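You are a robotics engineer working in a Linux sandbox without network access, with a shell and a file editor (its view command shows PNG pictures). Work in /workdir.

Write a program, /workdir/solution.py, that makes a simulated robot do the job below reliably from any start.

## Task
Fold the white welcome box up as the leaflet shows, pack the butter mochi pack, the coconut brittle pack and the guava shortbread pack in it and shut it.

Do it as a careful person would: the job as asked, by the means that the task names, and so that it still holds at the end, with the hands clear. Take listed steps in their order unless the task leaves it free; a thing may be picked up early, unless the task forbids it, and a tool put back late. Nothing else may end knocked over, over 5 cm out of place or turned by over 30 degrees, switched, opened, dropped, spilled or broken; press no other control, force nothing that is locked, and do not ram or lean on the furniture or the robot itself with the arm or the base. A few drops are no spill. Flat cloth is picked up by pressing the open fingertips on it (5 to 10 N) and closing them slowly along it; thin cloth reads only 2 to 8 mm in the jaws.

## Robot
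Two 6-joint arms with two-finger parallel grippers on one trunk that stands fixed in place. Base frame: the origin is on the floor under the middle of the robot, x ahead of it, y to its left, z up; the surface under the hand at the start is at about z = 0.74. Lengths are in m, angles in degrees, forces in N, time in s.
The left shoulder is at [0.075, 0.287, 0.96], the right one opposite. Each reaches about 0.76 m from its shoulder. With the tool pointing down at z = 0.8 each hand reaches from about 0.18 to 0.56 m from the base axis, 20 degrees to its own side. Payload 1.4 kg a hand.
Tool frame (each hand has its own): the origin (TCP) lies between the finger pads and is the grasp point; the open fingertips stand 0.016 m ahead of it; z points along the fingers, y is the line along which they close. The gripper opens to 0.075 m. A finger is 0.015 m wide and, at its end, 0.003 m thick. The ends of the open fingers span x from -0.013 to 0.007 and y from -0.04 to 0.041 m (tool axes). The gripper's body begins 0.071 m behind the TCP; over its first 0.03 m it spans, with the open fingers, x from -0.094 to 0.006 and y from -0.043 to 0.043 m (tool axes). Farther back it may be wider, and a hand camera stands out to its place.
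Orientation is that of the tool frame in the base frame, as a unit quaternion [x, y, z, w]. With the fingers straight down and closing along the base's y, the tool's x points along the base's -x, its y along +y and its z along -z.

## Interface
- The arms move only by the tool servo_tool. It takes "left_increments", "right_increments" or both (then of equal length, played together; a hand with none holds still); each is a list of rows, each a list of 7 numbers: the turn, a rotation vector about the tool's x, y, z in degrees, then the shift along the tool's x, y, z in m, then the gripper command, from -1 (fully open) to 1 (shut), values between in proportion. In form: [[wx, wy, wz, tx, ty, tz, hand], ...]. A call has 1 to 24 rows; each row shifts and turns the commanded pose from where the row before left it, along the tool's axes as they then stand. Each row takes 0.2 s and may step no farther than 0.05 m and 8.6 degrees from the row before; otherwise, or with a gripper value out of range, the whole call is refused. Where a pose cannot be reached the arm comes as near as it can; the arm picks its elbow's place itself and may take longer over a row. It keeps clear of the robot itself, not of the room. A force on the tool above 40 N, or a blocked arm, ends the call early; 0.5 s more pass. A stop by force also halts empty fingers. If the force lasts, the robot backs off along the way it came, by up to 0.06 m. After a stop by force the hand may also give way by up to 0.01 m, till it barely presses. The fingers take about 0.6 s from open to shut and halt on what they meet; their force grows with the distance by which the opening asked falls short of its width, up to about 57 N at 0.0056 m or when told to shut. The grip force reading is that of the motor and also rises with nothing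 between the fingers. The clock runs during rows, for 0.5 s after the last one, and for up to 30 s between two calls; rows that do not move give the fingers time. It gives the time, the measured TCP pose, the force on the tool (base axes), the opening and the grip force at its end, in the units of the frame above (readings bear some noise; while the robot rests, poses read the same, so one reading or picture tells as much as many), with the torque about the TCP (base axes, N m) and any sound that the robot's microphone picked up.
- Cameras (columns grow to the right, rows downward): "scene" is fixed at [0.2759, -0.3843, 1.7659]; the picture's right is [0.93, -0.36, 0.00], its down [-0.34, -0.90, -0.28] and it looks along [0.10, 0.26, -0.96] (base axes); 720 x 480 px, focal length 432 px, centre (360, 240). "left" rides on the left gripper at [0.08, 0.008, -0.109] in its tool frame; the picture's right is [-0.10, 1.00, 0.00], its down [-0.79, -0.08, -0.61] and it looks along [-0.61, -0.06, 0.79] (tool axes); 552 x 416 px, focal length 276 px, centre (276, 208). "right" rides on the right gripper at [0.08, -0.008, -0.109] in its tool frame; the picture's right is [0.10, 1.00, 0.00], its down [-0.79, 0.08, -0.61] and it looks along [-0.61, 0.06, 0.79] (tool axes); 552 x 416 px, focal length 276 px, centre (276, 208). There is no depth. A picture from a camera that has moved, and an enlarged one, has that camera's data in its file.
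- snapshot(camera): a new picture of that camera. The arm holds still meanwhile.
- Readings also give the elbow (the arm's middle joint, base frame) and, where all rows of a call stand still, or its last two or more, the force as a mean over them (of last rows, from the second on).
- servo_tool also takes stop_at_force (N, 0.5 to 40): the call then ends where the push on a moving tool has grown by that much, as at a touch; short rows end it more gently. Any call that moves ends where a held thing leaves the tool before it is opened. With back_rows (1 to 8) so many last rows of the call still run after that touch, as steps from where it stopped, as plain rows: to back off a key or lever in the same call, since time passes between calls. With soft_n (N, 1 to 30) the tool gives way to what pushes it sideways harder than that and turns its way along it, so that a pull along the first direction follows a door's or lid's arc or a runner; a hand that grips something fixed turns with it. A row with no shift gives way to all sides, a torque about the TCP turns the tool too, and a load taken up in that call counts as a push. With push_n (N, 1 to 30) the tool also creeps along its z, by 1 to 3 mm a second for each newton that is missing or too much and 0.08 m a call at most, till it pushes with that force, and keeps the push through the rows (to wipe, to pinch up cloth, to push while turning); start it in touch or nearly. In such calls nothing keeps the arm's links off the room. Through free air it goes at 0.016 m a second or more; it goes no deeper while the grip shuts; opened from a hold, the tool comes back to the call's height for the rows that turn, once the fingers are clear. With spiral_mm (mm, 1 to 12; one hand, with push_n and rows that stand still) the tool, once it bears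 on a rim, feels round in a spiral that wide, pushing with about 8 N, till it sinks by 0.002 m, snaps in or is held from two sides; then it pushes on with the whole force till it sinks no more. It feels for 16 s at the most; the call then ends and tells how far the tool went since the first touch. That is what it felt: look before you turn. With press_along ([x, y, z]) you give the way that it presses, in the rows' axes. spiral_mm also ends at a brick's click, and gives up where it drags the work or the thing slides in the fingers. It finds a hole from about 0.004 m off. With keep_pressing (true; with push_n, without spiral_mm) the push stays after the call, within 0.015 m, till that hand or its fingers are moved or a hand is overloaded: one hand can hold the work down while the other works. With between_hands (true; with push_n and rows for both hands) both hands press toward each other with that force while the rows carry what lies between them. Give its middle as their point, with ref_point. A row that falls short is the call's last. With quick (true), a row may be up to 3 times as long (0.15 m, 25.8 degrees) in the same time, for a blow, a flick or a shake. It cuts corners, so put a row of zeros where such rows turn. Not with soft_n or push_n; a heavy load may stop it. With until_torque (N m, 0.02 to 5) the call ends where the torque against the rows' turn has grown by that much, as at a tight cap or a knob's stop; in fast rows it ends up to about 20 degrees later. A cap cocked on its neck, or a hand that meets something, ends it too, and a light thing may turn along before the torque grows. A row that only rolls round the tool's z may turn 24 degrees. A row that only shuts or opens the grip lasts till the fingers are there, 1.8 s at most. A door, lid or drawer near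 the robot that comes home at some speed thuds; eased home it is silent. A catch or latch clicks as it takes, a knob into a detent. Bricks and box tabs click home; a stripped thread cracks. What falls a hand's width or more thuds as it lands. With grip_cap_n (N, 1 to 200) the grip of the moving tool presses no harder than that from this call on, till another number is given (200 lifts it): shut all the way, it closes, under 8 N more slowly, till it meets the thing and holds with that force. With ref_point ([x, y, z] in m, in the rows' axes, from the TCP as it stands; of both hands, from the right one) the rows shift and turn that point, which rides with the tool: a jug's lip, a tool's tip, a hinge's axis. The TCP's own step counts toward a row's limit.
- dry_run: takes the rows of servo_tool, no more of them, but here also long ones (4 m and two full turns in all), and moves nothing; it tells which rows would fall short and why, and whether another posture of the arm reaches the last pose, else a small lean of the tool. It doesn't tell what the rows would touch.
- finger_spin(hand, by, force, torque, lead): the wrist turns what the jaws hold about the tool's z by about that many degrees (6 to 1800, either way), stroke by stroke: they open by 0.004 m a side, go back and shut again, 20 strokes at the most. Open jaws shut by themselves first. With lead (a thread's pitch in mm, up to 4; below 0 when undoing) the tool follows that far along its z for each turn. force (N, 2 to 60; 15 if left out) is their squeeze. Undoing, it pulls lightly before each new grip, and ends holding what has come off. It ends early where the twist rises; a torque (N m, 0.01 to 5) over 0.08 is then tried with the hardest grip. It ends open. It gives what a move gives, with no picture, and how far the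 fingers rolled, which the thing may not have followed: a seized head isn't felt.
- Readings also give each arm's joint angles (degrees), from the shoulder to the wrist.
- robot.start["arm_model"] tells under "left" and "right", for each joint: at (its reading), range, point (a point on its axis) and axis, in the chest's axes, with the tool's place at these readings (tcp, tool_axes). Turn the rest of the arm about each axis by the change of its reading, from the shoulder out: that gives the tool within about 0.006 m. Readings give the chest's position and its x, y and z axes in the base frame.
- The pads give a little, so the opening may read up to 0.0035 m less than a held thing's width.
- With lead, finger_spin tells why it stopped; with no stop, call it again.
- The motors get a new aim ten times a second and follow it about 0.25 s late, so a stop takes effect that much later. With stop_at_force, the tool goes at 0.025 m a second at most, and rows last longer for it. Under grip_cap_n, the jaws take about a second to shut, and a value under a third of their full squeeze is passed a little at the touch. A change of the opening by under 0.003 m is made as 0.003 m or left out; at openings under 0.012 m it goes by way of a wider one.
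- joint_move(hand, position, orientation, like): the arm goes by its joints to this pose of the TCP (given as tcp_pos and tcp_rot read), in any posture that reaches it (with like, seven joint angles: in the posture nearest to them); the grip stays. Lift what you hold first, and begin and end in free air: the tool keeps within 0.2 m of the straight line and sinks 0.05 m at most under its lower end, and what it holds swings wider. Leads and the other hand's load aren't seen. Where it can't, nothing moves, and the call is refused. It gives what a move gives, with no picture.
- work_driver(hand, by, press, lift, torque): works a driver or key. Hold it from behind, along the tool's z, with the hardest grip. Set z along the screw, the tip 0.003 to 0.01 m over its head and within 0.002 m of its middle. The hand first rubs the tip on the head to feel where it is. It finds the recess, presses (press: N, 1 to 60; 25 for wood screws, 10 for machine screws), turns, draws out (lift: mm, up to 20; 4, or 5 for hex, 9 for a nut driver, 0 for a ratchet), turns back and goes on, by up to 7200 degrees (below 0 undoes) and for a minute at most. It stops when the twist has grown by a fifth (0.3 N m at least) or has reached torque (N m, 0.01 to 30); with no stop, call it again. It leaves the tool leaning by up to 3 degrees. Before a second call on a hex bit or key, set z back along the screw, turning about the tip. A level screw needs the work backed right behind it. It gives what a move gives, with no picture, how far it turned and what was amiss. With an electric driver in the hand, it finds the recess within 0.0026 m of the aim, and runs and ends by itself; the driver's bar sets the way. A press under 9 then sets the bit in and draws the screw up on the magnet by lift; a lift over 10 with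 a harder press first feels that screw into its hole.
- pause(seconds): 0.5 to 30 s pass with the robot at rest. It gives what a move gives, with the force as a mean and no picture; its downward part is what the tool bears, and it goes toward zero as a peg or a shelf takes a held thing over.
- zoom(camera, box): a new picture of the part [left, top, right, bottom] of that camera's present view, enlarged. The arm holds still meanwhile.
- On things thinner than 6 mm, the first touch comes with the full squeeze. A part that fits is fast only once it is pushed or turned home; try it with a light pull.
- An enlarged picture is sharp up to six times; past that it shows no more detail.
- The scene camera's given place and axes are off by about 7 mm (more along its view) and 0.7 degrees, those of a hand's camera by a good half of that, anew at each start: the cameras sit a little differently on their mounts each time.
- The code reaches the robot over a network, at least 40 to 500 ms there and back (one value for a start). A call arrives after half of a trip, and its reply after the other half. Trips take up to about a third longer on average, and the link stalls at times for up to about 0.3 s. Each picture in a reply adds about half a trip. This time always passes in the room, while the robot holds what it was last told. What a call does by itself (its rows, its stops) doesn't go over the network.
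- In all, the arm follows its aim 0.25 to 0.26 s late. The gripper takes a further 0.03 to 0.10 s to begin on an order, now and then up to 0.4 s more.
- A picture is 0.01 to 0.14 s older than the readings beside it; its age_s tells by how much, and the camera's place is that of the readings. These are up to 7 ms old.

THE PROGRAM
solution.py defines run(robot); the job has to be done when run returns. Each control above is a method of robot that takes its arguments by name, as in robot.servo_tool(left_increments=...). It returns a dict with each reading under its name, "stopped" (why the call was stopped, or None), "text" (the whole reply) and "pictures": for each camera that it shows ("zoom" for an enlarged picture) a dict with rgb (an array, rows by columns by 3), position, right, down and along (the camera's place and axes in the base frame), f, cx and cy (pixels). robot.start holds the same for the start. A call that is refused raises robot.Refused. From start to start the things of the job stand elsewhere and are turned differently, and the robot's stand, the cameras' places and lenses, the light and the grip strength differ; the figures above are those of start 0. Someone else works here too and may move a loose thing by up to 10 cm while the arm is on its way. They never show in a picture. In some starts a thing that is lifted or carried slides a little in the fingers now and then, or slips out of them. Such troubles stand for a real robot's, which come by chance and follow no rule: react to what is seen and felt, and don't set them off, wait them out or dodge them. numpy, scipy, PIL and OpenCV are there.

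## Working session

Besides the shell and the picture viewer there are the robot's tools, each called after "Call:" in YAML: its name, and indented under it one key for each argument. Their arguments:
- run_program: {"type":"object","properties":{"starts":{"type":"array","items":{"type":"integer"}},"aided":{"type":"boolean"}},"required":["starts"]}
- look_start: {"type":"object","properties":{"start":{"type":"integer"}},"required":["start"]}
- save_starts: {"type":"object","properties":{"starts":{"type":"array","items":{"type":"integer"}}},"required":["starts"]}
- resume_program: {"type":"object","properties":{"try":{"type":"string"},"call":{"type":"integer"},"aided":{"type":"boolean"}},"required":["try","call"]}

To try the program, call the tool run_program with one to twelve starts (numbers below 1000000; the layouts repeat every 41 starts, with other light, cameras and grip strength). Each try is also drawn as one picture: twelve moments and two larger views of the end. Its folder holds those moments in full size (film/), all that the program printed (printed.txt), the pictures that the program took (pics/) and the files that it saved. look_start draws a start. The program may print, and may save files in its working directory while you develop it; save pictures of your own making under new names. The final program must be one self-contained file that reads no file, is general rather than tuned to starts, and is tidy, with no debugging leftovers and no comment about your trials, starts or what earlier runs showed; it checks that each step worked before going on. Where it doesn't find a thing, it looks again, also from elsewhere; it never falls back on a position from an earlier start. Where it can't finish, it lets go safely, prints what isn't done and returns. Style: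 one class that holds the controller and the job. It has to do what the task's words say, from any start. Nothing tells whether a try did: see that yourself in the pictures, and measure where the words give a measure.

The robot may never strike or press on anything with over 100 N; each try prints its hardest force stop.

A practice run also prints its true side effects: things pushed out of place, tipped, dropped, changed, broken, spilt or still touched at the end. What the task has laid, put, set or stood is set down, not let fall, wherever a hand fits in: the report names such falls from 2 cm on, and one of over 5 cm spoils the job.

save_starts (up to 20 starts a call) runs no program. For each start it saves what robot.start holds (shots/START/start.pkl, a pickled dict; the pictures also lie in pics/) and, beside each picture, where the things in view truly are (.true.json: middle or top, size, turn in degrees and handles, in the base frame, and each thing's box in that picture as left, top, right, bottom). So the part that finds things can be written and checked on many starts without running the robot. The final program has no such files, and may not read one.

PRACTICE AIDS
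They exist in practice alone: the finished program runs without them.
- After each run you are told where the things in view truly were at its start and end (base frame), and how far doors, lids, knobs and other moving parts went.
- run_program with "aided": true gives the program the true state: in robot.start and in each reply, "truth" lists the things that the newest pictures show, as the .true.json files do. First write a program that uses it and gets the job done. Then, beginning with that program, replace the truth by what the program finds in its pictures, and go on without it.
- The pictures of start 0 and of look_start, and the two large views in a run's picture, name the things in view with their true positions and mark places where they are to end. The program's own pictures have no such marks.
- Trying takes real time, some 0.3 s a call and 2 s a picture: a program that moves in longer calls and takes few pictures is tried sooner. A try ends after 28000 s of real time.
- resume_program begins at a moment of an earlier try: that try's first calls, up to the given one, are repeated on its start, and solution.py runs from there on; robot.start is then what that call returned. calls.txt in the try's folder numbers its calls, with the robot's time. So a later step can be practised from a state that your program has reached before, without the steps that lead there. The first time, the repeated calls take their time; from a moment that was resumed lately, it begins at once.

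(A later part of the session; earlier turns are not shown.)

```bash
cd /workdir; sed -n 400,768p dev/box.py
```

```text
        self.lift(hand)

    def roll_front(self):
        """Stands the front wall up and rolls the inner wall over till its tabs click; again if it springs back."""
        angle, self.heard = self.angle("front wall"), ""
        rows = [(-104 * cos(angle) - 14, 100 * sin(angle) - 10, 42, 0), (-58, 60, 38, 0), (-41, 72, 31, 20),
                (-21, 79, 28, 50), (-1, 80, 28, 58), (17, 76, 28, 58), (30, 66, 28, 58), (30, 54, 26, 56), (24, 44, 23, 52)]
        for _ in range(4):
            if self.angle("wall top") > 30:
                rows = [(-12, 76, 30, 75), (10, 76, 30, 75), (35, 72, 30, 70), (46, 64, 30, 58), (38, 52, 26, 50), (27, 42, 21, 46)]
            self.roll(rows)
            self.seat()
            if "click" in self.heard:
                self.shape = self.bent({"wall top": 93, "inner wall": 86})
                return
            self.shape = self.bent({"front wall": 50, "wall top": 54, "inner wall": 57})
        raise RuntimeError("the front wall's tabs did not click home")

    # ---------------------------------------------------------------- packing

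    def spot_packs(self, view):
        """Notes the places of the packs that a view shows plainly, and gives their names."""
        found = {name: find_pack(view, name) for name in PACKS}
        seen = {name: place for name, (place, share) in found.items() if share > 0.75}
        self.places.update(seen)
        return set(seen)

    def survey(self, names):
        """Looks for these packs with the left hand from several sides, and last with the scene camera."""
        missing = set(names)
        for x, y, roll in ((0.47, 270, 0), (0.34, 270, 0), (0.44, 330, 60), (0.44, 170, -60), (0.44, 60, 0), (0.32, 130, 0)):
            spot = np.array([x, (self.shape[1] + y) * MM, 0.94])
            self.hover("left", spot, frame(-UP, turn(UP, roll) @ [-1, 0, 0]), 75)
            missing -= self.spot_packs(self.view("left"))
            if not missing:
                break
        self.park("left")
        if missing:
            missing -= self.spot_packs(self.overview(np.array([0.45, 0.0, TABLE]), (300, 380)))
        if missing:
            raise RuntimeError("the %s is not to be seen" % " and the ".join(missing))

    def gap(self, goal):
        """How near (mm) the flat blank comes to the packs on its way to this place and turn."""
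        way = np.linspace(self.shape[:3], goal, 8)
        rims = np.vstack([RIM_PLACE @ turn(UP, yaw)[:2, :2].T + (x, y) for x, y, yaw in way])
        return min(outside(pack_corners(*entry)[:4, :2], rims).min() for entry in self.places.items())

    def footprint(self, name):
        """The corners of a pack in the box's frame (mm)."""
        return (pack_corners(name, self.places[name])[:4, :2] - self.shape[:2]) @ self.axes()[:2, :2]

    def stowed(self, name):
        """Whether a pack lies square in the box, clear of where the lid's wings and flap will go."""
        x, y = self.footprint(name).T
        return np.abs(x).max() < 75 and -82 < y.min() and y.max() < 90 and np.ptp(y) < PACKS[name][0][0] + 20

    def slot(self, name):
        """The places where a pack is lowered into the box, behind those that lie there, and to which it is slid."""
        behind = max([-75] + [self.footprint(other)[:, 1].max() for other in PACKS if other != name and self.stowed(other)])
        half = PACKS[name][0][0] / 2
        ys = min(behind + 18 + half, 80 - half), min(behind + 7 + half, 80 - half)
        return [np.r_[self.at(-3, y)[:2] / MM, self.shape[2]] for y in ys]

    def clearance(self, name, pose, opening):
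        """How far (mm) the gripper stays from the box and from the packs other than this one."""
        points = (pose[0] + pose[1][:, 2] * TIP) / MM + gripper_points(opening) @ pose[1].T
        gaps = []
        for panel, rot, shift in zip(PANELS, *layout(self.shape)):
            local = (points - shift) @ rot
            gaps.append(np.maximum(outside(outline(panel), local[:, :2]), np.abs(local[:, 2] - CARD / 2) - CARD / 2).min())
        for other in set(PACKS) - {name}:
            corners = pack_corners(other, self.places[other])
            gaps.append(np.maximum(outside(corners[:4, :2], points[:, :2]), points[:, 2] - corners[4, 2]).min())
        return min(gaps)

    def pack_way(self, start, goal, grip):
        """The tool's poses that carry a pack from place to place: low over the desk, higher over the box's walls."""
        places = np.linspace(start, goal, 3 + int(max(np.linalg.norm((goal - start)[:2]) / 25, abs(goal - start)[2] / 20)))
        near = np.array([outside(pack_corners(next(iter(PACKS)), place)[:4, :2], self.walls()).min() < 35
                         or np.linalg.norm(place[:2] - self.shape[:2]) < 100 for place in places])
        return [pack_pose(place, grip, 61 if high else 32) for place, high in zip(places, near)]

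    def walls(self):
        """Points (mm) along the tray's walls."""
        return np.array([self.at(*point)[:2] / MM for s in range(-90, 91, 10) for point in ((s, -92), (s, 90), (88, s), (-88, s))])

    def route(self, name, hand, goals, pitches, leans=(0,), skews=(0,)):
        """The plainest way for this hand to take a pack to one of the goals: hand, grip, start, end and opening.

        Jaws that come down askew turn the pack as they shut."""
        width, best = PACKS[name][0][0], (np.inf, None)
        choices = [(np.abs(choice) @ [0.1, 0.3, 0.12, 0.14], *choice)
                   for choice in itertools.product(pitches, leans, (0, -21, 21), skews)]
        for (cost, *grip, skew), flip in itertools.product(sorted(choices), (0, 180)):
            start, opening = self.places[name] + [0, 0, flip], width + 18 + abs(skew) / 2
            start += grip[2] * (turn(UP, start[2]) - turn(UP, start[2] + skew))[:, 0] + [0, 0, skew]
            first = pack_pose(start, grip, self.floor(name))
            if cost >= best[0] or self.room(hand, [first, pack_pose(start, grip, 32)]) < 4:
                continue
            free = self.clearance(name, first, opening)
            for (rank, goal), around in itertools.product(enumerate(goals if free > -2 else []), (0, 180)):
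                twist = (goal[2] - start[2] + 90) % 180 - 90
                end = np.r_[goal[:2], start[2] + twist - around * np.sign(twist)]
                last, total = pack_pose(end, grip, CARD), cost + 0.8 * max(0, 6 - free) + abs(end - start)[2] / 180 + rank / 6
                if (total < best[0] and self.room(hand, [last]) > 4 and self.clearance(name, last, width + 2) > 1
                        and self.room(hand, [first, *self.pack_way(start, end, grip), last]) > 3):
                    best = total, (hand, grip, start, end, opening)
        return best[1]

    def plan(self, name):
        """A route for a pack: into the box, or else to the free strip before it, which both hands reach."""
        stages = []
        for y, x in itertools.product((-150, -136, -200), (0, -50, 50, -100)):
            stage = np.r_[self.at(x, y)[:2] / MM, self.shape[2]]
            rim = np.linspace(*pack_corners(name, stage)[[[0, 3], [1, 2]], :2], 9).reshape(-1, 2)
            gaps = [outside(pack_corners(other, self.places[other])[:4, :2], rim).min() for other in set(PACKS) - {name}]
            if min(gaps) > 14 and np.linalg.norm(self.places[name][:2] - stage[:2]) > 25:
                stages.append(stage)
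        ways = [(hand, self.slot(name)[:1], (0, 10, -10, 20)) for hand in ("right", "left")]
        ways += [(hand, stages, (0, 12, -12, 24, -24, 34, 44), (0, 10, -10), (0, 22, -22)) for hand in HANDS]
        return next(filter(None, (self.route(name, *way) for way in ways)), None)

    def floor(self, name):
        """How high over the desk a pack lies (mm)."""
        return CARD * (np.abs(self.footprint(name).mean(0)).max() < 80)

    def transfer(self, name, hand, grip, start, end, opening):
        """Takes a pack with a light grip and sets it down at the end of its route."""
        width = PACKS[name][0][0]
        self.travel(hand, *pack_pose(start, grip, 34 + 8 * self.floor(name)), opening)
        self.follow(hand, [pack_pose(start, grip, self.floor(name) + up) for up in (28, 22, 10, 0)])
        self.move(hand, [(*self.command[hand], 0)], count=8, grip_cap_n=5)
        self.note("held %.1f" % self.width(hand), self.reading[hand + "_grip_force"])
        if abs(self.width(hand) - width) < 6 and self.move(hand, self.pack_way(start, end, grip), step=0.015, sweep=5):
            ends = [end]
            if np.linalg.norm(end[:2] - self.shape[:2]) < 90:
                self.glance(hand)
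                ends = [np.r_[place[:2], end[2] + (place[2] - end[2] + 90) % 180 - 90] for place in self.slot(name)]
            way = [(ends[0], up) for up in (61, 45, 28)] * (len(ends) - 1) + [(ends[0], 12), (ends[-1], 6)]
            self.follow(hand, [pack_pose(place, grip, up) for place, up in way], tries=2)
            self.follow(hand, [pack_pose(ends[-1], grip, 2 * (len(ends) - 1) - 0.5)], tries=2)
            self.note("w %.1f F %.0f" % (self.width(hand), self.force(hand)[2]))
            self.places[name] = ends[-1]
        self.jaws(hand, min(75, max(self.width(hand), width) + 7), count=4)
        self.lift(hand, 70)

    def find(self, hand, name, rot):
        """Looks for a pack from over its last place, or from as near as the upright hand comes; else all around."""
        out = np.r_[self.places[name][:2] * MM, 0] - self.shoulder(hand)
        short = max(0, np.linalg.norm(out) - 0.47)
        spot = self.shoulder(hand) + out - unit(out) * short + UP * (0.865 + short / 2)
        self.hover(hand, spot, frame(-UP, -out if short > 0.05 else rot[:, 0]), 75)
        view = self.view(hand)
        if np.linalg.norm(self.places[name][:2] - self.shape[:2]) < 90:
            self.glance(hand)
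        if name not in self.spot_packs(view):
            self.aside("right")
            self.survey([name])

    def pack(self):
        """Puts the packs in the box in their order; one that blocks the way goes first."""
        self.station(0.43, 15)
        self.park("right")
        self.survey(PACKS)
        for _ in range(24):
            left = [name for name in PACKS if not self.stowed(name)]
            name, plan = next(((name, plan) for name in left for plan in [self.plan(name)] if plan), (None, None))
            if not plan:
                break
            hand, grip, start = plan[:3]
            self.note(name, hand, grip, start, plan[3])
            self.aside("left" if hand == "right" else "right")
            self.find(hand, name, pack_pose(start, grip)[1])
            plan = self.plan(name)
            if plan and plan[0] == hand and np.linalg.norm(self.places[name][:2] - start[:2]) < 30:
                self.transfer(name, *plan)
                self.find(hand, name, self.command[hand][1])
                self.note(self.footprint(name).mean(0))
                print()
        if left:
            raise RuntimeError("the %s could not be packed" % " and the ".join(left))

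    def aside(self, hand):
        """Parks a hand unless it is far from the box and the packs."""
        if self.pose(hand)[0][1] * (1 if hand == "left" else -1) < 0.36:
            self.park(hand)

    # ---------------------------------------------------------------- shutting

    def fold_flap(self):
        self.row = np.clip(-0.08, self.shape[1] * MM + 0.05, self.shape[1] * MM + 0.12)
        self.aside("left")
        self.crease("lid flap", 0.41, 98, 5, 56)

    def fold_wings(self):
        self.crease("left lid wing", 0.41, 164, 3, 89)
        self.crease("right lid wing", 0.44, 164, 3, 89)

    def lid_point(self, wall, lid, x, s, out):
        """A point s from the lid's crease and so far out from its inner face, at these angles."""
        rot, shift = (part[PANELS.index("lid")] for part in layout(self.bent({"back wall": wall, "lid": lid})))
        return (rot @ [x, CREASES["lid"][1][1] + s, CARD / 2 + out] + shift) * MM

    def measure_lid(self):
        """Gives the sum of the back wall's and the lid's angles: 180 when the box is shut.

        A shut lid's rims lie on the tray's, so it is the packs that tell whether the box is open."""
        self.hover("right", self.at(40, -10, 290), frame(-UP, self.along(1, 0)), 75, 0.99)
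        if len(self.spot_packs(self.look("right", "back wall"))) > 1:
            ranges = {"back wall": (0, 72, 4), "lid": (0, 64, 2)}
        else:
            ranges = {"back wall": (78, 95, 4), "lid": (50, 100, 2)}
        self.measure("right", [(50, 30, 0), (50, 190, 0)], ranges, 290)
        return self.angle("back wall") + self.angle("lid")

    def steady(self):
        """Sets the shut left fingers against the front wall, so that the box cannot slide while the lid goes up."""
        rows = [(-18, 35, 40, 0), (-10, 25, 40, 0), (-3, 25, 40, 0)]
        self.approach("left", lambda: self.front_way(rows)[0], 0)
        self.follow("left", self.front_way(rows)[1:])

    def raise_lid(self):
        """Stands the back wall and the lid up by the near wing, which swivels between the fingers, so that they stay raised."""
        hand = "right"

        def pose(wall, lean):
            swivel = turn(self.along(1, 0), lean * wall / 85 - wall) @ frame(-UP, self.along(0, 1))
            return self.lid_point(wall, 0, 79, 105, 28), turn(self.along(1, 0), wall) @ turn(self.along(0, 1), -7) @ swivel

        for _ in range(3):
            first, angles = self.angle("back wall"), np.linspace(self.angle("back wall"), 85, 7)
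            lean = next((lean for lean in range(55, 25, -5) if self.room(hand, [pose(a, lean) for a in angles]) > 6), 25)
            self.note("lean", lean)
            self.approach(hand, lambda: pose(first, lean), 36, 0.87)
            self.jaws(hand, 0, count=5, grip_cap_n=14)
            if self.width(hand) > 1:
                self.follow(hand, [pose(a, lean) for a in angles[1:]])
                self.wait(4)
                self.follow(hand, [pose(a, lean) for a in (65, 45)])
            self.jaws(hand, 36, count=3, grip_cap_n=200)
            p, rot = self.command[hand]
            self.move(hand, [(p - rot[:, 2] * 50 * MM, rot)])
            if self.measure_lid() > 25:
                return
        raise RuntimeError("the lid would not stay raised")

    def lid_pose(self, wall, lid, clear=0.0):
        """The right tool with its shut fingers on the lid's outer face."""
        total = wall + lid
        rot = turn(self.along(1, 0), np.interp(total, (15, 50, 90, 160), (-43, -37, -25, -28))) @ frame(-UP, self.along(1, 0))
        s = np.interp(total, (15, 45, 90, 150), (150, 140, 120, 95))
        hinge = self.lid_point(wall, lid, 0, 0, 0)
        out, normal = unit(self.lid_point(wall, lid, 0, 1, 0) - hinge), unit(self.lid_point(wall, lid, 0, 0, 1) - hinge)
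        rot = self.eased("right", hinge + out * s * MM + UP * 0.03, rot)
        near = finger_points() @ rot.T
        near = near[near @ out < (174 - s) * MM + max(0, np.min(near @ out))]
        tip = hinge + out * s * MM - normal * ((CARD / 2 + clear) * MM + np.max(near @ normal))
        return tip - rot[:, 2] * TIP, rot

    def swing_lid(self):
        """Goes under the raised lid with the right fingers and pushes it over, till it stands ajar over the box."""
        hand, wall, lid = "right", self.angle("back wall"), self.angle("lid")
        p, rot = self.lid_pose(wall, lid, 10)
        self.travel(hand, p + self.along(0, 1) * 42 * MM, rot, 0, 0.91)
        self.follow(hand, [(p, rot)])
        way = [self.lid_pose(*angles) for angles in np.linspace((wall, lid), (90, max(lid, 30)), 8)]
        way += [self.lid_pose(90, angle) for angle in (40, 50, 58, 66) if angle > lid]
        self.shape = self.bent({"back wall": 90, "lid": 66})
        return self.follow(hand, way, most=18)

    def tuck_way(self, rows):
        """The left tool's poses for rows of: y and z of the outer fingertip, y of the inner one, the lid's slope under it."""
        def pose(y, z, inner, slope, pitch):
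            top = 51.2 + (91.5 - inner) * np.tan(np.radians(slope))
            lean, width = np.degrees(np.arctan2(top - z, inner - y)), np.hypot(top - z, inner - y)
            return self.front_pose(inner + 91.5, top + 7.5 * sin(pitch), lean, width, pitch)

        for pitch in range(0, 44, 4):
            way = [pose(*row, pitch) for row in rows]
            if self.room("left", way) > 7:
                break
        return way

    def tuck(self):
        """One left finger holds the lid down while the other tucks the flap in; the right fingers back the box up."""
        rows = [(-190, 122, -122, 24), (-119, 120, -51, 33), (-118, 104, -48, 26), (-112, 92, -45, 20),
                (-94, 83, -40, 19), (-84, 76, -34, 18.5), (-74, 72, -28, 18), (-67, 68, -22, 17),
                (-70, 62, -20, 13), (-77, 59, -22, 9), (-88, 60, -26, 4), (-100, 57, -31, 0)]
        p, rot = self.pose("left")
        self.move("left", [(p + UP * 2 * MM, rot), (p - rot[:, 2] * 60 * MM, rot)], count=2)
        self.travel("left", *self.tuck_way(rows)[0], 0.88)
        self.glance("left", "back wall")
        way = self.tuck_way(rows)
        self.follow("left", way[1:4])
        self.state()
        p, rot = self.pose("right")
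        self.move("right", [(p + UP * 25 * MM, rot), (p + UP * 25 * MM + self.along(0, 1) * 0.1, rot)])
        rot = self.eased("right", self.at(0, 100, 80), turn(self.along(1, 0), -35) @ frame(-UP, self.along(1, 0)))
        self.follow("right", [(self.at(0, y, z) - rot[:, 2] * TIP, rot) for y, z in ((125, 60), (118, 38), (104, 38), (95, 38))])
        self.state()
        if self.follow("left", way[4:8], tries=2, most=16) and self.follow("left", way[8:], most=20):
            self.wait(8)
        self.state()

    def press_lid(self):
        """Presses a lid that stands a little ajar right down."""
        def way(rot):
            return [(self.at(0, -60, z) - rot[:, 2] * TIP, rot) for z in (100, 85, 70, 60, 54, 50, 47)]

        rot = self.apart("left", way, 5)
        self.approach("left", lambda: way(rot)[0], 0, 0.87)
        self.follow("left", way(rot)[1:], most=16)
        self.wait(8)

    def shut(self):
        """Raises the lid, swings it over and tucks it in, till it stays shut with the hands clear."""
        total = 0
        self.station(0.43, 25)
        for _ in range(5):
            if total > 155:
                self.press_lid()
            else:
                self.steady()
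                if total <= 25:
                    self.raise_lid()
                if self.swing_lid():
                    self.tuck()
            self.lift("left", 70)
            self.park("left", 0.88)
            if total <= 155:
                self.shift("right", self.along(0, 1) * 35 * MM)
                self.lift("right", 80)
            self.park("right", 0.88)
            self.shape = self.bent({"back wall": 90, "lid": 90, "lid flap": 88})
            self.wait(10)
            total = self.measure_lid()
            self.state()
            if total > 173:
                self.park("right", 0.95)
                return
            self.shape = self.bent({"lid flap": 70})
        raise RuntimeError("the lid would not stay shut")

    # ---------------------------------------------------------------- the job

    def let_go(self):
        """Opens both hands a little where they are and takes them away."""
        for hand in HANDS:
            self.sent[hand], self.command[hand] = self.read(hand), self.pose(hand)
            self.jaws(hand, self.width(hand) + 10, count=4)
            self.lift(hand, 80)
        for hand in HANDS:
            self.park(hand, 0.9)

    def work(self):
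        stages = {"folding the box up": (self.find_blank, self.calibrate, self.fold_sides, self.square_sides,
                                         self.fold_ears, self.reach_under, self.roll_front),
                  "packing it": (self.pack,),
                  "shutting it": (self.fold_flap, self.fold_wings, self.shut)}
        for done, steps in enumerate(stages.values()):
            try:
                for step in steps:
                    step()
            except (RuntimeError, self.robot.Refused) as trouble:
                print("Not done: %s (%s)." % (", ".join(list(stages)[done:]), trouble))
                self.let_go()
                return
        print("The box is folded, packed and shut.")
```

```bash
cd /workdir; cat dev/eyes.py; cat dev/runner.py; cat dev/stub_main.py dev/build.py
```

```text
"""Fold the welcome box, pack the three packs in it and shut it."""
import itertools

import cv2
import numpy as np
from scipy.optimize import least_squares
from scipy.spatial.transform import Rotation

HANDS = ("left", "right")
UP = np.array([0.0, 0.0, 1.0])
MM = 0.001
TABLE = 0.74
CARD = 3.0                       # thickness of the card, mm
TIP = 0.016                      # the fingertips stand this far ahead of the TCP
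JOINTS = [0, 1, 3, 4, 5, 6]      # the readings that belong to real joints
STIFFNESS = np.array([350.0, 400.0, 300.0, 20.0, 22.0, 20.0])   # N m per radian

# Creases of the blank in its own frame (mm; y from the front wall to the lid):
# parent panel, a point on the crease, direction to the free edge, depth of the panel.
CREASES = {
    "right side": ("base", (86.5, 0), (1, 0), 47.5),
    "left side": ("base", (-86.5, 0), (-1, 0), 47.5),
    "right front ear": ("right side", (110, -88.3), (0, -1), 60),
    "left front ear": ("left side", (-110, -88.3), (0, -1), 60),
    "right back ear": ("right side", (110, 88.3), (0, 1), 55),
    "left back ear": ("left side", (-110, 88.3), (0, 1), 55),
    "front wall": ("base", (0, -91.5), (0, -1), 48.2),
    "wall top": ("front wall", (0, -139.7), (0, -1), 6.7),
    "inner wall": ("wall top", (0, -146.4), (0, -1), 46),
    "back wall": ("base", (0, 91.5), (0, 1), 48.1),
    "lid": ("back wall", (0, 139.6), (0, 1), 172.7),
    "right lid wing": ("lid", (82.2, 225), (1, 0), 39.4),
    "left lid wing": ("lid", (-82.2, 225), (-1, 0), 39.4),
    "lid flap": ("lid", (0, 312.3), (0, 1), 39.4),
}
PANELS = ["base", *CREASES]

# Corners of the panels and of the slots on the blank's right half; the left half mirrors them.
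CORNERS = {
    "base": [(86.5, -91.5), (86.5, 91.5)],
    "side": [(86.5, -88.3), (134, -88.3), (134, 88.3), (86.5, 88.3)],
    "front ear": [(89.5, -88.3), (89.5, -148.2), (122, -148.2), (131.8, -128.5), (131.8, -88.3)],
    "back ear": [(89.5, 88.3), (131.8, 88.3), (131.8, 123.5), (122, 143.2), (89.5, 143.2)],
    "front wall": [(86.5, -139.7), (86.5, -91.5)],
    "wall top": [(83.7, -146.4), (83.7, -139.7)],
    "inner wall": [(30.5, -192.5), (30.5, -195.5), (64.5, -195.5), (64.5, -192.5), (80.7, -192.5), (83.7, -146.4)],
    "back wall": [(86.5, 91.5), (86.5, 139.6)],
    "lid": [(82.2, 139.6), (82.2, 312.3)],
    "lid wing": [(82.2, 145.5), (90.5, 148), (99.5, 155.2), (109.5, 167.7), (121.6, 190), (121.6, 290), (82.2, 305)],
    "lid flap": [(77, 312.3), (65.7, 351.8)],
    "slot": [(28.8, -87.7), (28.8, -82.7), (65.8, -82.7), (65.8, -87.7)],
}

# The packs: size (mm), tint (logarithm of red and of blue over green) and the share of that tint which still counts.
PACKS = {
    "butter mochi pack": ((44, 115, 22), (0.15, -0.66), 0.5),
    "coconut brittle pack": ((40, 115, 18), (-0.45, 0.05), 0.3),
    "guava shortbread pack": ((42, 115, 20), (0.43, 0.15), 0.5),
}


# -------------------------------------------------------------------- geometry

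def unit(v):
    return np.asarray(v, float) / np.linalg.norm(v)


def spin(vector):
    """The rotation for a rotation vector in degrees."""
    return cv2.Rodrigues(np.radians(np.asarray(vector, float)))[0]


def spin_of(rot):
    return np.degrees(Rotation.from_matrix(rot).as_rotvec())


def turn(axis, degrees):
    return spin(unit(axis) * degrees)


def frame(z, x):
    """The orientation with this z axis and its x axis as near to x as can be."""
    z = unit(z)
    x = unit(x - z * (z @ x))
    return np.stack([x, np.cross(z, x), z], 1)


def sin(degrees):
    return np.sin(np.radians(degrees))


def cos(degrees):
    return np.cos(np.radians(degrees))


def wrap(degrees):
    return (degrees + 180) % 360 - 180


def outline(name):
    side, _, rest = name.partition(" ")
    if side in HANDS:
        corners = np.array(CORNERS[rest], float)
        return corners if side == "right" else corners[::-1] * [-1, 1]
    half = np.array(CORNERS[name], float)
    return np.vstack([half, half[::-1] * [-1, 1]])


def chain(name):
    """The creases between the base and this panel."""
    return [] if name == "base" else chain(CREASES[name][0]) + [name]


def carried(creases):
    """Which of the panels turn with these creases."""
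    return np.array([any(crease in chain(name) for crease in creases) for name in PANELS])


def layout(shape):
    """Rotation and shift (mm, base frame) of each panel for a shape: x, y, yaw and the angles of the creases."""
    poses = {"base": (turn(UP, shape[2]), np.r_[shape[:2], TABLE / MM])}
    for (name, (parent, point, outward, _)), angle in zip(CREASES.items(), shape[3:]):
        rot, shift = poses[parent]
        fold, hinge = turn((outward[1], -outward[0], 0), angle), np.array([*point, CARD / 2])
        poses[name] = rot @ fold, shift + rot @ (hinge - fold @ hinge)
    return np.array([pose[0] for pose in poses.values()]), np.array([pose[1] for pose in poses.values()])


def rim_points(gap=5.0):
    """Points along the rims of the panels: their panel, place, way out of the card and crease (-1: a cut edge)."""
    rows = []
    for name, corners in [(name, outline(name)) for name in PANELS] + [("base", outline(h + " slot")) for h in HANDS]:
        hinges = [(k, *crease[1:3]) for k, (child, crease) in enumerate(CREASES.items()) if name in (child, crease[0])]
        for a, b in zip(corners, np.roll(corners, -1, 0)):
            count, out = int(np.linalg.norm(b - a) / gap), unit([b[1] - a[1], a[0] - b[0]])
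            for i in range(count):
                point = a + (b - a) * (i + 0.5) / count
                on = [k for k, pin, way in hinges if abs((point - pin) @ way) < 0.5 and abs(out @ way) > 0.99]
                rows.append((PANELS.index(name), *point + 0.35 * out, *out, max(on + [-1])))
    rows = np.array(rows, float)
    return rows[:, 0].astype(int), rows[:, 1:3], rows[:, 3:5], rows[:, 5].astype(int)


def hull_lines(name):
    hull = cv2.convexHull(outline(name).astype(np.float32))[:, 0].astype(float)
    out = np.array([unit((b[1] - a[1], a[0] - b[0])) for a, b in zip(hull, np.roll(hull, -1, 0))])
    return out, np.sum(out * hull, 1)


RIM_PANEL, RIM_PLACE, RIM_OUT, RIM_CREASE = rim_points()
HULLS = [hull_lines(name) for name in PANELS]
CARRIED = np.array([carried([crease]) for crease in CREASES]).T


# -------------------------------------------------------------------- pictures (lengths in mm)

def make_view(picture, gripper):
    """A picture's brightness and blueness, the parts of it that the dark robot hides, and its camera."""
    rgb = cv2.GaussianBlur(np.array(picture["rgb"], np.float32), (0, 0), 0.8) + 6
    light, blue = np.log(rgb.mean(2)), np.log(2 * rgb[..., 2] / (rgb[..., 0] + rgb[..., 1]))
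    dark = (light < np.percentile(light, 85) - 0.9).astype(np.uint8)
    blind = cv2.dilate(cv2.morphologyEx(dark, cv2.MORPH_OPEN, np.ones((7, 7))), np.ones((3, 3)))
    if gripper:
        blind[300:] = 1
    axes = np.array([picture[key] for key in ("right", "down", "along")]).T
    return dict(rgb=rgb, light=light, blue=blue, blind=blind, f=float(picture["f"]),
                middle=np.array([picture["cx"], picture["cy"]]) - 0.5,
                eye=np.array(picture["position"]) / MM, rot=Rotation.from_matrix(axes).as_matrix())


def displaced(view, error):
    """The view with its camera shifted and turned about its pivot."""
    rot = spin(error[3:])
    return {**view, "eye": view["pivot"] + error[:3] + rot @ (view["eye"] - view["pivot"]),
            "rot": rot @ view["rot"], "pivot": view["pivot"] + error[:3]}


def pixels(view, points):
    local = (points - view["eye"]) @ view["rot"]
    return view["middle"] + view["f"] * local[..., :2] / np.maximum(local[..., 2:], 1)


def sample(image, at, outside=None):
    at = at.astype(np.float32)
    if outside is None:
        return cv2.remap(image, at[..., 0], at[..., 1], cv2.INTER_LINEAR, borderMode=cv2.BORDER_REPLICATE)
    return cv2.remap(image, at[..., 0], at[..., 1], cv2.INTER_NEAREST, borderValue=outside)


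def crossings(rots, shifts, eye, points):
    """For each panel and point: how far beyond the point the line of sight meets the panel (nan: nowhere)."""
    beyond = np.full((len(rots), len(points)), np.nan)
    length = np.linalg.norm(points - eye, axis=1)
    for k, (rot, shift, (out, limit)) in enumerate(zip(rots, shifts, HULLS)):
        start, ray = (eye - shift) @ rot, (points - eye) @ rot
        share = (CARD * (start[2] > CARD / 2) - start[2]) / (ray[:, 2] + 1e-9)
        inside = np.all((start[:2] + share[:, None] * ray[:, :2]) @ out.T < limit, 1) & (share > 0)
        beyond[k, inside] = ((share - 1) * length)[inside]
    return beyond


def rims(view, shape, panels=None, anywhere=False):
    """The rim points of these panels that no other panel hides, with their places and normals in the picture."""
    rots, shifts = layout(shape)
    inner = np.einsum("ki,ki->k", view["eye"] - shifts, rots[:, :, 2]) > CARD / 2
    wanted = (RIM_CREASE < 0) | (shape[3:][RIM_CREASE] > 35) & ~inner[RIM_PANEL]
    index = np.flatnonzero(wanted & (True if panels is None else panels[RIM_PANEL]))
    own = RIM_PANEL[index]
    points = np.einsum("nij,nj->ni", rots[own], np.c_[RIM_PLACE[index], CARD * inner[own]]) + shifts[own]
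    out = np.einsum("nij,nj->ni", rots[own][:, :, :2], RIM_OUT[index])
    at = pixels(view, points)
    tangent = pixels(view, points + np.cross(rots[own][:, :, 2], out)) - at
    scale = np.linalg.norm(tangent, axis=1) + 1e-9
    normal = tangent[:, ::-1] * [1, -1] / scale[:, None]
    facing = np.sum(normal * (pixels(view, points + out) - at), 1)
    rim = dict(panel=own, points=points, at=at, normal=normal * np.sign(facing)[:, None], weight=np.minimum(scale, 1))
    keep = ((points - view["eye"]) @ view["rot"][:, 2] > 30) & (np.abs(facing) > 0.05 * scale)
    if not anywhere:
        keep &= np.all((at > 4) & (at < np.array(view["blind"].shape[::-1]) - 5), 1)
        keep[keep] = view["blind"][tuple((at - 4 * rim["normal"])[keep].round().astype(int).T[::-1])] == 0
    rim = {key: value[keep] for key, value in rim.items()}
    others = np.arange(len(PANELS))[:, None] != rim["panel"]
    beside = rim["points"] + 2 * rim["normal"] @ view["rot"][:, :2].T
    rim["backed"] = np.any(others & (crossings(rots, shifts, view["eye"], beside) > -4), 0)
    keep = ~np.any(others & (crossings(rots, shifts, view["eye"], rim["points"]) < -1), 0)
    return {key: value[keep] for key, value in rim.items()}


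def rim_likeness(light, blue, backed):
    """How plainly these steps in brightness and blueness show the white card's rim; 1 is just plain."""
    return np.maximum(blue, 0) / 0.03 + np.where(backed, np.abs(light), np.maximum(light, -0.3 * light)) / 0.1


def squash(likeness):
    return likeness ** 2 / (1 + likeness ** 2)


def matches(view, rim, reach):
    """For each rim point: how many pixels outward the picture shows a rim, and how well that fits (0 to 1)."""
    offsets, normal = np.arange(-reach, reach + 0.1, 0.5), rim["normal"][:, None]
    if not len(normal):
        return np.zeros(0), np.zeros(0)
    grid = rim["at"][:, None] + normal * offsets[:, None]
    steps = [sum(sign * sample(view[channel], grid + side * normal[..., ::-1] * [1, -1] - 1.2 * sign * normal)
                 for side in (-2, 0, 2) for sign in (1, -1)) / 3 for channel in ("light", "blue")]
    likeness = rim_likeness(*steps, rim["backed"][:, None])
    peak = (likeness >= np.roll(likeness, 1, 1)) & (likeness > np.roll(likeness, -1, 1)) & (abs(offsets) < reach)
    peak &= sample(view["blind"], grid - 4 * normal, 1) == 0
    merit = squash(likeness) * peak * np.exp(-0.5 * (offsets / (0.6 * reach)) ** 2)
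    return offsets[merit.argmax(1)], merit.max(1)


def agreement(view, shape, panels=None):
    """How many rim points of these panels the picture bears out, and how many are in view."""
    rim = rims(view, shape, panels)
    return matches(view, rim, 4)[1] @ rim["weight"], rim["weight"].sum()


def breadth(view, shape, name):
    """How broad a panel shows in the picture, in pixels. Seen edge-on, one line passes for all its rims."""
    rot, shift = (part[PANELS.index(name)] for part in layout(shape))
    return min(cv2.minAreaRect(pixels(view, np.insert(outline(name), 2, 0, 1) @ rot.T + shift).astype(np.float32))[1])


def slopes(view, shape, rim):
    """Pixels across each rim point per unit of the shape, and per unit of the camera's error."""
    rots, shifts = layout(shape)
    points = rim["points"]
    local = (points - view["eye"]) @ view["rot"]
    pull = np.c_[rim["normal"], -np.sum(rim["normal"] * local[:, :2], 1) / local[:, 2]]
    pull = view["f"] * pull / local[:, 2:] @ view["rot"].T
    axes = np.einsum("kij,kj->ki", rots[1:], [(c[2][1], -c[2][0], 0) for c in CREASES.values()])
    pins = np.einsum("kij,kj->ki", rots[1:], [(*c[1], CARD / 2) for c in CREASES.values()]) + shifts[1:]
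    folds = np.einsum("nki,ni->nk", np.cross(axes, points[:, None] - pins), pull) * CARRIED[rim["panel"]]
    yaw = np.sum(np.cross(UP, points - shifts[0]) * pull, 1)
    return np.c_[pull[:, :2], np.radians(np.c_[yaw, folds]), -pull, np.radians(np.cross(pull, points - view["pivot"]))]


def refine(view, shape, spread, reaches=(8, 6, 4, 3, 3), panels=None):
    """Moves the box and the camera, each within its spread, till the rims lie on those in the picture.

    Gives the shape, the view with its camera put right, and the information matrix of both."""
    prior, stiffness = np.r_[shape, np.zeros(6)], np.r_[spread, view["spread"]] ** -2.0
    x = prior.copy()
    for reach in reaches:
        seen = displaced(view, x[-6:])
        rim = rims(seen, x[:-6], panels)
        rows, (gaps, merit) = slopes(seen, x[:-6], rim), matches(seen, rim, reach)
        step, width = np.zeros(len(x)), reach / 2
        for _ in range(6):
            trust = 0.3 * merit ** 2 * rim["weight"] / (1 + ((gaps - rows @ step) / width) ** 2) ** 2
            information = np.diag(stiffness) + rows.T @ (rows * trust[:, None])
            step = np.linalg.solve(information, stiffness * (prior - x) + rows.T @ (trust * gaps))
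            width = max(1.2, 0.7 * width)
        x += step
    return x[:-6], displaced(view, x[-6:]), information


def rim_maps(view, slack):
    """For 16 directions: how much each pixel, give or take the slack, looks like a rim that faces that way."""
    light, blue = (np.stack(np.gradient(view[channel])[::-1], -1) * -2.4 for channel in ("light", "blue"))
    maps, blind = [], cv2.dilate(view["blind"], np.ones((7, 7)))
    for angle in np.arange(16) * 22.5:
        normal, tangent = np.float32([cos(angle), sin(angle)]), np.float32([-sin(angle), cos(angle)])
        likeness = (rim_likeness(light @ normal, blue @ normal, False)
                    - 1.5 * rim_likeness(light @ tangent, np.abs(blue @ tangent), True))
        score = squash(np.maximum(cv2.blur(likeness, (3, 3)), 0)) * (blind == 0)
        score = cv2.blur(cv2.dilate(score, np.ones((2 * slack + 1,) * 2)), (slack | 1,) * 2)
        score -= np.where(blind, score, cv2.blur(score, (41, 41)))
        maps.append(np.pad(score[1:-1, 1:-1], 1))
    return np.array(maps)


def search(view, shape, reach, swing, gap, panels=None, count=3):
    """The best few shapes among those with the box shifted and turned this far, tried on a grid."""
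    xs, ys = (np.arange(-r, r + 0.1, gap) for r in np.broadcast_to(reach, 2))
    grid = np.stack(np.meshgrid(xs, ys, [0.0], indexing="ij"), -1).reshape(-1, 3)
    yaws = shape[2] + np.linspace(-swing, swing, 2 * int(np.ceil(swing / (0.4 * gap))) + 1)
    scores = np.zeros((len(yaws), len(grid)))
    maps = rim_maps(view, int(np.ceil(0.5 * gap * view["f"] / np.linalg.norm(view["eye"] - [*shape[:2], TABLE / MM]))))
    for score, yaw in zip(scores, yaws):
        rim = {key: value[::3] for key, value in rims(view, np.r_[shape[:2], yaw, shape[3:]], panels, True).items()}
        way = np.round(np.degrees(np.arctan2(*rim["normal"].T[::-1])) / 22.5).astype(int) % 16
        at = np.clip(pixels(view, rim["points"] + grid[:, None]), 0, np.array(maps.shape[:0:-1]) - 1).round().astype(int)
        score += maps[way, at[..., 1], at[..., 0]] @ rim["weight"]
    shapes = []
    for _ in range(count):
        i, k = np.unravel_index(scores.argmax(), scores.shape)
        shapes.append(np.r_[shape[:2] + grid[k, :2], yaws[i], shape[3:]])
        scores[max(i - 2, 0):i + 3, np.linalg.norm(grid - grid[k], axis=1) < 2.5 * gap] = -np.inf
    return shapes


def fingertip(light, near):
    """The pixel of the tip of the dark finger that points up the picture near this place."""
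    x, y = np.round(near).astype(int)
    patch = cv2.resize(np.exp(light[y - 24:y + 26, x - 24:x + 25]), None, fx=4, fy=4, interpolation=cv2.INTER_CUBIC)
    level = (np.percentile(patch[-16:], 10) + np.median(patch[:80])) / 2
    label = cv2.connectedComponents((patch < level).astype(np.uint8))[1]
    rows, columns = np.nonzero(label == np.bincount(label[-1], label[-1] > 0).argmax())
    return np.array([x - 24 + (columns[rows < rows.min() + 14].mean() - 1.5) / 4, y - 24 + (rows.min() - 2) / 4])


def pack_corners(name, place):
    """The corners (mm) of a pack that lies at this place: x, y and the direction of its length."""
    width, length, height = PACKS[name][0]
    corners = [(x * length / 2, y * width / 2, z) for z in (0, height) for x, y in ((1, 1), (-1, 1), (-1, -1), (1, -1))]
    return corners @ turn(UP, place[2]).T + [*place[:2], TABLE / MM + CARD / 3]


def outside(corners, points):
    """How far the points lie outside the convex hull of these corners, in the plane."""
    hull = corners[cv2.convexHull(corners.astype(np.float32), returnPoints=False)[:, 0]]
    out = (np.roll(hull, -1, 0) - hull)[:, ::-1] * [1, -1]
    out /= np.linalg.norm(out, axis=1)[:, None] + 1e-9
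    return np.max(points @ out.T - np.sum(out * hull, 1), 1)


def find_pack(view, name):
    """The place of a pack on the desk or in the box, and how well its outline fits the picture (0 to 1)."""
    (_, _, height), tint, least = PACKS[name]
    chroma = np.log(view["rgb"][..., ::2] / view["rgb"][..., 1:2])
    chroma -= np.median(chroma[view["light"] > np.percentile(view["light"], 70)], 0)
    along, across = np.moveaxis(chroma @ np.array([tint, (-tint[1], tint[0])]).T / np.dot(tint, tint), -1, 0)
    mask = ((along > least) & (np.abs(across) < 0.1 + 0.3 * along)).astype(np.uint8)
    mask = cv2.morphologyEx(cv2.medianBlur(mask, 3), cv2.MORPH_CLOSE, np.ones((5, 5)))
    best = None, 0.0
    for contour in cv2.findContours(mask, cv2.RETR_EXTERNAL, cv2.CHAIN_APPROX_NONE)[0]:
        if len(contour) < 40:
            continue
        seen = cv2.fillConvexPoly(np.zeros_like(mask), cv2.convexHull(contour), 1)
        edge = cv2.findContours(seen, cv2.RETR_EXTERNAL, cv2.CHAIN_APPROX_NONE)[0][0][:, 0].astype(float)
        rays = np.c_[(edge - view["middle"]) / view["f"], np.ones(len(edge))] @ view["rot"].T
        ground = view["eye"] + rays * (TABLE / MM + 0.7 * height - view["eye"][2]) / np.minimum(rays[:, 2:], -0.05)
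        middle, sides, yaw = cv2.minAreaRect(ground[:, :2].astype(np.float32))
        aslant = np.linalg.norm(middle - view["eye"][:2]) > 1.5 * (view["eye"][2] - TABLE / MM)
        if aslant or not (180 < middle[0] < 730 and -420 < middle[1] < 400 and 25 < min(sides) and 50 < max(sides) < 190):
            continue

        def gaps(place):
            """The coloured patch lies within the pack's outline, and fills it but for what is hidden or printed."""
            beyond = outside(pixels(view, pack_corners(name, place)), edge) + 0.4
            return np.r_[np.where(beyond > 0, 2, 0.7) * beyond, (place[:2] - middle) / 30]

        place = least_squares(gaps, [*middle, yaw + 90 * (sides[1] > sides[0])], loss="cauchy", f_scale=2).x
        hull = cv2.convexHull(pixels(view, pack_corners(name, place)).astype(np.float32))
        fitted = cv2.fillConvexPoly(np.zeros_like(mask), hull.round().astype(np.int32), 1)
        share = np.sum(seen & fitted) / (max(cv2.contourArea(hull), fitted.sum()) + np.sum(seen > fitted))
        if share > best[1]:
            best = place, share
    return best
from eyes import CREASES, PANELS, HANDS, wrap
import sys, pickle, glob, os, numpy as np
np.set_printoptions(precision=1,suppress=True,linewidth=200)
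class Proxy:
    def __init__(s,r): s._r=r; s.n=0; s.start=r.start; s.Refused=r.Refused; s.truth={}; s.eat(r.start); s.last=''
    def eat(s,rep):
        for t in rep.get('truth',[]): s.truth[t['name'].replace('white welcome box','').strip() or 'box']=t
        if 't' in rep: s.t=rep['t']
    def __getattr__(s,k):
        f=getattr(s._r,k)
        def g(**kw):
            s.n+=1; rep=f(**kw); s.eat(rep)
            for pic in rep.get('pictures',{}).values(): s.picture=np.array(pic['rgb'],'u1')
            ex=[l for l in rep.get('text','').split('\n') if k in ('servo_tool','pause') and not l.startswith(tuple(h+x for h in ('left','right') for x in ('_',' joints allow'))+('t:','chest','stops so'))]
            for l in ex:
                l=l.replace('hand out of reach, approached as far as the arm can','').replace('(1 is at the shoulder)','').replace('; the commanded pose is now the measured one','').replace('(the readings are from after the stop)','')
                if 'hardest press' in l: continue
                if l[-50:-30]!=s.last or 'stopped' in l or len(l)<60: print(' >>%d'%s.n,l[:100])
                s.last=l[-50:-30]
            return rep
        return g
def short(n): return ''.join(w[0] for w in n.split())
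class Dev:
    verbose=True
    def note(s,*w):
        if isinstance(w[0],str) and w[0] in HANDS: print(w[1][5:9],end=' ')
        else: print('  ',*w,end='; ')
    def true(s,n): return s.robot.truth.get(n,{}).get('now',0.0)
    def trace(s,name,miss,hand='right'):
        if name is None:
            f=sys._getframe(2); c=f.f_code.co_name
            name=f.f_locals['name'] if c in('bend_over','fold_ear') else 'wall top' if c in('reach_under','roll') else 'descent' if c=='transfer' else 'lid' if c in('raise_lid','swing_lid','tuck','press_lid') else None
        if not s.verbose or name is None: return
        if name=='descent': print('%.0f'%(1000*np.linalg.norm(miss[:2])),end='/'); return
        names={'wall top':('front wall','wall top','inner wall','right side','left side','right front ear','left front ear'),'lid':('back wall','lid','lid flap')}.get(name,(name,)+((CREASES[name][0],) if 'ear' in name else ()))
        a=','.join('%.0f'%s.true(n) for n in names)
        if miss is None: print('| rest',a,s.drift())
        elif isinstance(miss,np.ndarray): print('%s d%.0f F%.0f%s;'%(a,1000*np.linalg.norm(miss),s.force(hand)[2],s.drift()),end=' ')
        else: print('%d:%s/w%.0f/F%.0f%s'%(miss,a,s.width(hand),s.force(hand)[2],s.drift()),end=' ')
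    def truepose(s):
        T=s.robot.truth; return np.r_[np.array(T['box']['centre'][:2])*1000,T['box']['yaw']%360]
    def drift(s):
        b=s.robot.truth['box']; now=np.r_[np.array(b['centre'][:2])*1000,b['yaw']%360]; d=now-getattr(s,'seen',now)
        if np.abs(d).max()<2 and hasattr(s,'seen'): return ''
        s.seen=now; return '<%d,%d,%d>'%tuple(d.round())
    def state(s,tag=''):
        T=s.robot.truth; b=T['box']; s.drift()
        print(tag,'[%d] t%.0f'%(s.robot.n,s.robot.t),b['centre'][:2],b['yaw'],'tilt %d'%b['tilt'] if b['tilt'] else '',' '.join('%s=%.0f'%(short(n),t['now']) for n,t in sorted(T.items()) if abs(t.get('now',0))>1.5))
    cheat=False
    def trueshape(s):
        sh=s.shape.copy(); sh[:3]=s.truepose()
        for k,n in enumerate(CREASES):
            if n in s.robot.truth: sh[3+k]=s.true(n)
        return sh
    def fit(s,view,loose):
        prior=s.shape.copy(); out=super().fit(view,loose); shape,_,share=out
        if 'box' not in s.robot.truth: true=None; print('  look %.2f'%share,shape.round(),end=';')
        else:
            if s.peek or loose: s.robot.snapshot(camera='scene')
            true=s.trueshape(); d=shape-true; d[2]=wrap(d[2]); print(s.drift(),end='')
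            print(' L%s%.0f(%.0f,%.0f,%.0f)'%(view.get('hand','s')[0],100*share,*d[:3]),*['%s=%.0f%+.0f'%(short(n),true[3+k],d[3+k]) for k,n in enumerate(CREASES) if abs(d[3+k])>7 and n not in loose],end=';')
        pickle.dump(dict(views=[{k:v for k,v in view.items() if k not in('light','blue','blind','rgb')}],prior=prior,loose=loose,true=true,found=shape.copy()),open('look%04d.pkl'%s.robot.n,'wb'))
        return out
    peek=False
    def measure(s,hand,spots,ranges,*a):
        super().measure(hand,spots,ranges,*a)
        print(' M',*['%s=%.0f%+.0f'%(short(n),s.true(n),s.angle(n)-s.true(n)) for n in ranges],end=';')
    def spot_packs(s,view):
        seen=super().spot_packs(view)
        for n in seen:
            t=s.robot.truth.get(n); p=s.places[n]
            print(' P%s(%d,%d,%d)'%(n[0],*p[:2],p[2]%180)+('e(%d,%d,%d)'%(*(p[:2]-np.array(t['centre'][:2])*1000),(p[2]-t.get('yaw',0))%180-90) if t else ''),end='')
        return seen
    def view(s,hand):
        v=super().view(hand); v['raw']=s.robot.picture; return v
    def save(s,step):
        d={k:v for k,v in s.__dict__.items() if k!='robot'}; d['_n']=s.robot.n; d['_step']=step; d['_truth']=s.robot.truth
        pickle.dump(d,open('/workdir/ckpt/t%.1f_%s.pkl'%(s.robot.t,key(s.reading)),'wb'))
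    def load(s):
        st=s.robot.start; ds=[pickle.load(open(f,'rb')) for f in sorted(glob.glob('/workdir/ckpt/t*.pkl'),key=os.path.getmtime)[::-1] if abs(float(f.split('/t')[-1].split('_')[0])-st['t'])<0.35]
        d=min(ds,key=lambda d:round(sum(np.abs(np.subtract(d['reading'][k],st[k])).sum() for k in ('right_tcp_pos','left_tcp_pos','chest position')),3))
        s.robot.n=d.pop('_n'); step=d.pop('_step'); s.robot.truth={**d.pop('_truth'),**s.robot.truth}; s.__dict__.update(d); return step
def key(r): return '%d'%np.random.default_rng().integers(1e6)
def drive(cls,robot,until=None,first=None):
    import traceback
    out=sys.stdout; sys.stdout=open('log.txt','w',buffering=1); p=Proxy(robot); j=None; done=[]
    try:
        if robot.start['t']>0:
            j=cls.__new__(cls); j.robot=p; k=j.load(); names=[f.__name__ for f in j.steps()]
            k=names.index(first) if first else names.index(k)+1
        else: j=cls(p); k=0
        for f in j.steps()[k:]:
            f(); j.reading=p.pause(seconds=0.5); j.save(f.__name__); j.state('\n== '+f.__name__); done.append('%s@%d'%(f.__name__,p.n))
            if f.__name__==until: break
    except RuntimeError as e: print('FAIL',e); done.append('FAIL %s'%e)
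    except Exception: done.append(traceback.format_exc()[-500:]); print(done[-1])
    sys.stdout=out; print(*done)
    if 'box' in p.truth: j.state()
    return j
import sys; sys.path.insert(0,'/workdir/dev')
from box import *; from runner import *
class J(Dev,Box):
    def steps(s): return [s.find_blank,s.calibrate,s.fold_sides,s.square_sides,s.fold_ears,s.reach_under,s.roll_front,s.pack,s.fold_flap,s.fold_wings,s.shut]
def run(robot):
    j=drive(J,robot)
import re,ast
eyes,arms,box=(open('/workdir/dev/%s.py'%n).read() for n in ('eyes','arms','box'))
a_top,a_cls=arms.split('class Arms:\n'); b_top,b_cls=box.split('class Box(Arms):\n')
a_top=a_top.replace('from eyes import *\n\n',''); b_top=b_top.replace('from arms import *\n\n\n','')
a_cls=a_cls[:a_cls.index('    def note(self')]
head,rest=eyes.split('\n\n\n# -------------------------------------------------------------------- geometry',1)
src=(head+'\n\n'+a_top.rstrip()+'\n\n\n# -------------------------------------------------------------------- geometry'+rest.rstrip()
     +'\n\n\n# -------------------------------------------------------------------- the gripper\n\n'+b_top
     +'class BoxPacker:\n    """The controller for both arms, and the job. Places in the box\'s frame and openings are in mm, all else in m."""\n\n'
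     +a_cls+'    # ---------------------------------------------------------------- folding\n\n'+b_cls.rstrip()
     +'\n\n\ndef run(robot):\n    BoxPacker(robot).work()\n')
src='\n'.join(l for l in src.split('\n') if not re.match(r'\s*(self\.(note|trace|state)\(|print\(\)|self\.fitted)',l) and not l.endswith('# dev'))
ast.parse(src); open('/workdir/dev/final.py','w').write(src); print(len(src.split('\n')),'lines; long:',[i+1 for i,l in enumerate(src.split('\n')) if len(l)>125])
```

```bash
cd /workdir; for s in 2 4 7 11; do echo "=== $s"; sed -n '/== square_sides/,$p' runs/100_start$s/log.txt | cut -c1-900; done
```

```text
=== 2
== square_sides [466] t854 [0.406, -0.103] -180.0  lbe=-45 lfe=-45 ls=97 rbe=-45 rfe=-45 rs=97
-27,97 d1 F2; -16,96 d1 F2; 8,96 d2 F2; 30,94 d5 F2; 58,92 d2 F1; 80,92 d3 F4; 96,92 d6 F14; 110,92 d12 F30;  >>481 stopped in row 2 (right hand): the force on the tool passed its limit at 41 N 
125,93 d24 F15<-2,-3,0>;  >>483 stopped in row 4 (right hand): the force on the tool passed its limit at 49 N 
123,92 d22 F4<-3,2,0>;  Lr33(10,-3,0); Lr79(4,-3,-0); M rbe=72+4;
80,91 d1 F1; 108,92 d1 F0; 132,92 d1 F2; 155,90 d1 F-1; 155,89 d1 F-1;  Lr76(3,-3,-0); M rbe=91+1;
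-31,97 d5 F-2; -12,97 d1 F-2; 10,97 d1 F-2; 20,96 d10 F-3; 38,93 d14 F1; 39,93 d28 F12; 40,93 d37 F26; 42,93 d39 F26<-1,10,3>;  >>523 stopped in row 2 (right hand): the force on the tool passed its limit at 44 N 
34,94 d62 F8; 45,93 d32 F23<-4,16,6>;  Lr18(8,-29,-9); Lr20(8,-29,-10); Lr30(9,-28,-9); Lr19(9,-29,-9);FAIL the box is not to be made out
=== 4
== square_sides [436] t631 [0.408, -0.199] 180.0  lbe=-44 lfe=-44 ls=96 rbe=-42 rfe=-42 rs=95
-28,94 d1 F3; -9,93 d2 F4; 12,93 d0 F1; 39,93 d2 F1; 63,92 d2 F2; 88,92 d1 F1; 115,92 d1 F2; 141,90 d1 F-0; 157,89 d2 F-2; 158,88 d1 F-2;  Lr86(3,7,0); M rbe=91+1;
-30,96 d2 F-1; -9,96 d1 F-3; 16,96 d2 F-2; 18,98 d14 F-5; 24,106 d20 F-4; 26,106 d31 F4<-3,4,0>; 26,105 d37 F6<-1,6,1>; 27,100 d43 F10<-1,5,1>; 35,94 d43 F13<0,6,3>; 35,94 d42 F13; <-4,-3,-2> Lr26(12,-11,-2); Lr20(11,-11,-3); Lr35(11,-12,-2); Lr22(11,-11,-3);FAIL the box is not to be made out
=== 7
== square_sides [421] t749 [0.421, -0.181] -179.0  lbe=-44 lfe=-44 ls=96 rbe=-34 rfe=-34 rs=92
-15,92 d2 F2; 3,92 d1 F2; 23,92 d3 F2; 49,90 d4 F2; 72,90 d3 F1; 98,90 d1 F2; 123,90 d2 F1; 148,90 d1 F-0; 161,88 d0 F-2; 160,88 d0 F0;  Lr83(-9,-10,-2); M rbe=92+2;
-30,96 d10 F-2; -14,96 d9 F1; 12,96 d7 F-2; 20,96 d14 F-3; 27,104 d17 F-2<-2,-1,0>; 36,102 d21 F1<-3,5,0>; 38,97 d29 F7<-3,5,0>; 39,93 d38 F26;  >>457 stopped in row 2 (right hand): the force on the tool passed its limit at 42 N 
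31,94 d65 F10; 115,92 d8 F10<0,6,2>;  Lr31(-2,-26,-4); Lr31(-2,-26,-4); Lr39(-2,-25,-5); Lr30(-2,-26,-5);FAIL the box is not to be made out
=== 11
== square_sides [441] t717 [0.422, -0.17] 179.0  lbe=-45 lfe=-45 ls=96 rbe=-38 rfe=-38 rs=93
-19,92 d2 F-1; -4,92 d2 F2; 17,92 d2 F2; 42,92 d3 F1; 65,90 d2 F1<-1,-2,0>; 92,91 d1 F2; 117,91 d1 F2; 145,91 d1 F-4; 161,90 d1 F-3; 161,88 d1 F-3;  Lr84(-12,-1,-1); M rbe=94+2;
-28,96 d11 F-2; -8,96 d9 F-3; 15,96 d7 F-2; 18,96 d16 F-2; 23,106 d22 F-2; 31,110 d28 F-1; 31,108 d39 F12<-2,2,0>; 31,94 d51 F25;  >>477 stopped in row 2 (right hand): the force on the tool passed its limit at 44 N 
23,95 d78 F7;  >>479 stopped in row 9 (left hand): the force on the tool passed its limit at 40 N 
 >>480 stopped in row 3 (left hand): the force on the tool passed its limit at 40 N 
108,89 d27 F-0<1,1,2>;  Lr79(-10,-3,-2); M lbe=73+3;
85,89 d4 F-2; 102,89 d1 F-2; 131,89 d2 F1; 159,88 d2 F3; 159,88 d1 F1;  Lr81(-10,-4,-2); M lbe=92+4;
 Lr87(-12,-0,-1);0:88/w0/F23 -17,87 d3 F-2; 2,87 d4 F1; 21,87 d1 F3; 46,87 d3 F0; 73,89 d2 F2; 94,89 d1 F0; 115,89 d0 F1; 138,89 d3 F2; 152,86 d1 F2; 152,86 d1 F0;  Ll71(-14,0,-1); M rfe=81+1;
 >>543 left : row 1 (row 1: the arm is stretched; short by 0.005 m and 0.0 degrees)
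 >>543 stopped in row 1 (left hand): the force on the tool passed its limit at 40 N 
 >>545 left : row 1 (row 1: the arm is stretched; short by 0.005 m and 0.0 degrees)
 >>545 stopped in row 2 (left hand): the force on the tool passed its limit at 40 N 
 >>546 stopped in row 1 (left hand): the force on the tool passed its limit at 40 N 
-35,82 d2 F-4<-3,2,0>; -35,82 d5 F-2; 4,88 d8 F-1; 36,92 d5 F-3; 62,92 d3 F-2; 90,90 d2 F1; 117,92 d1 F2<0,-3,-1>; 125,92 d3 F2<5,-8,-3>; 133,91 d2 F2<3,-5,-2>; 120,91 d3 F-1<1,-2,-1>;  Ll16(-22,17,6); Ll14(-21,17,6); Ll22(-22,18,5); Ll25(-21,16,6) rs=84+7;FAIL the box is not to be made out
```

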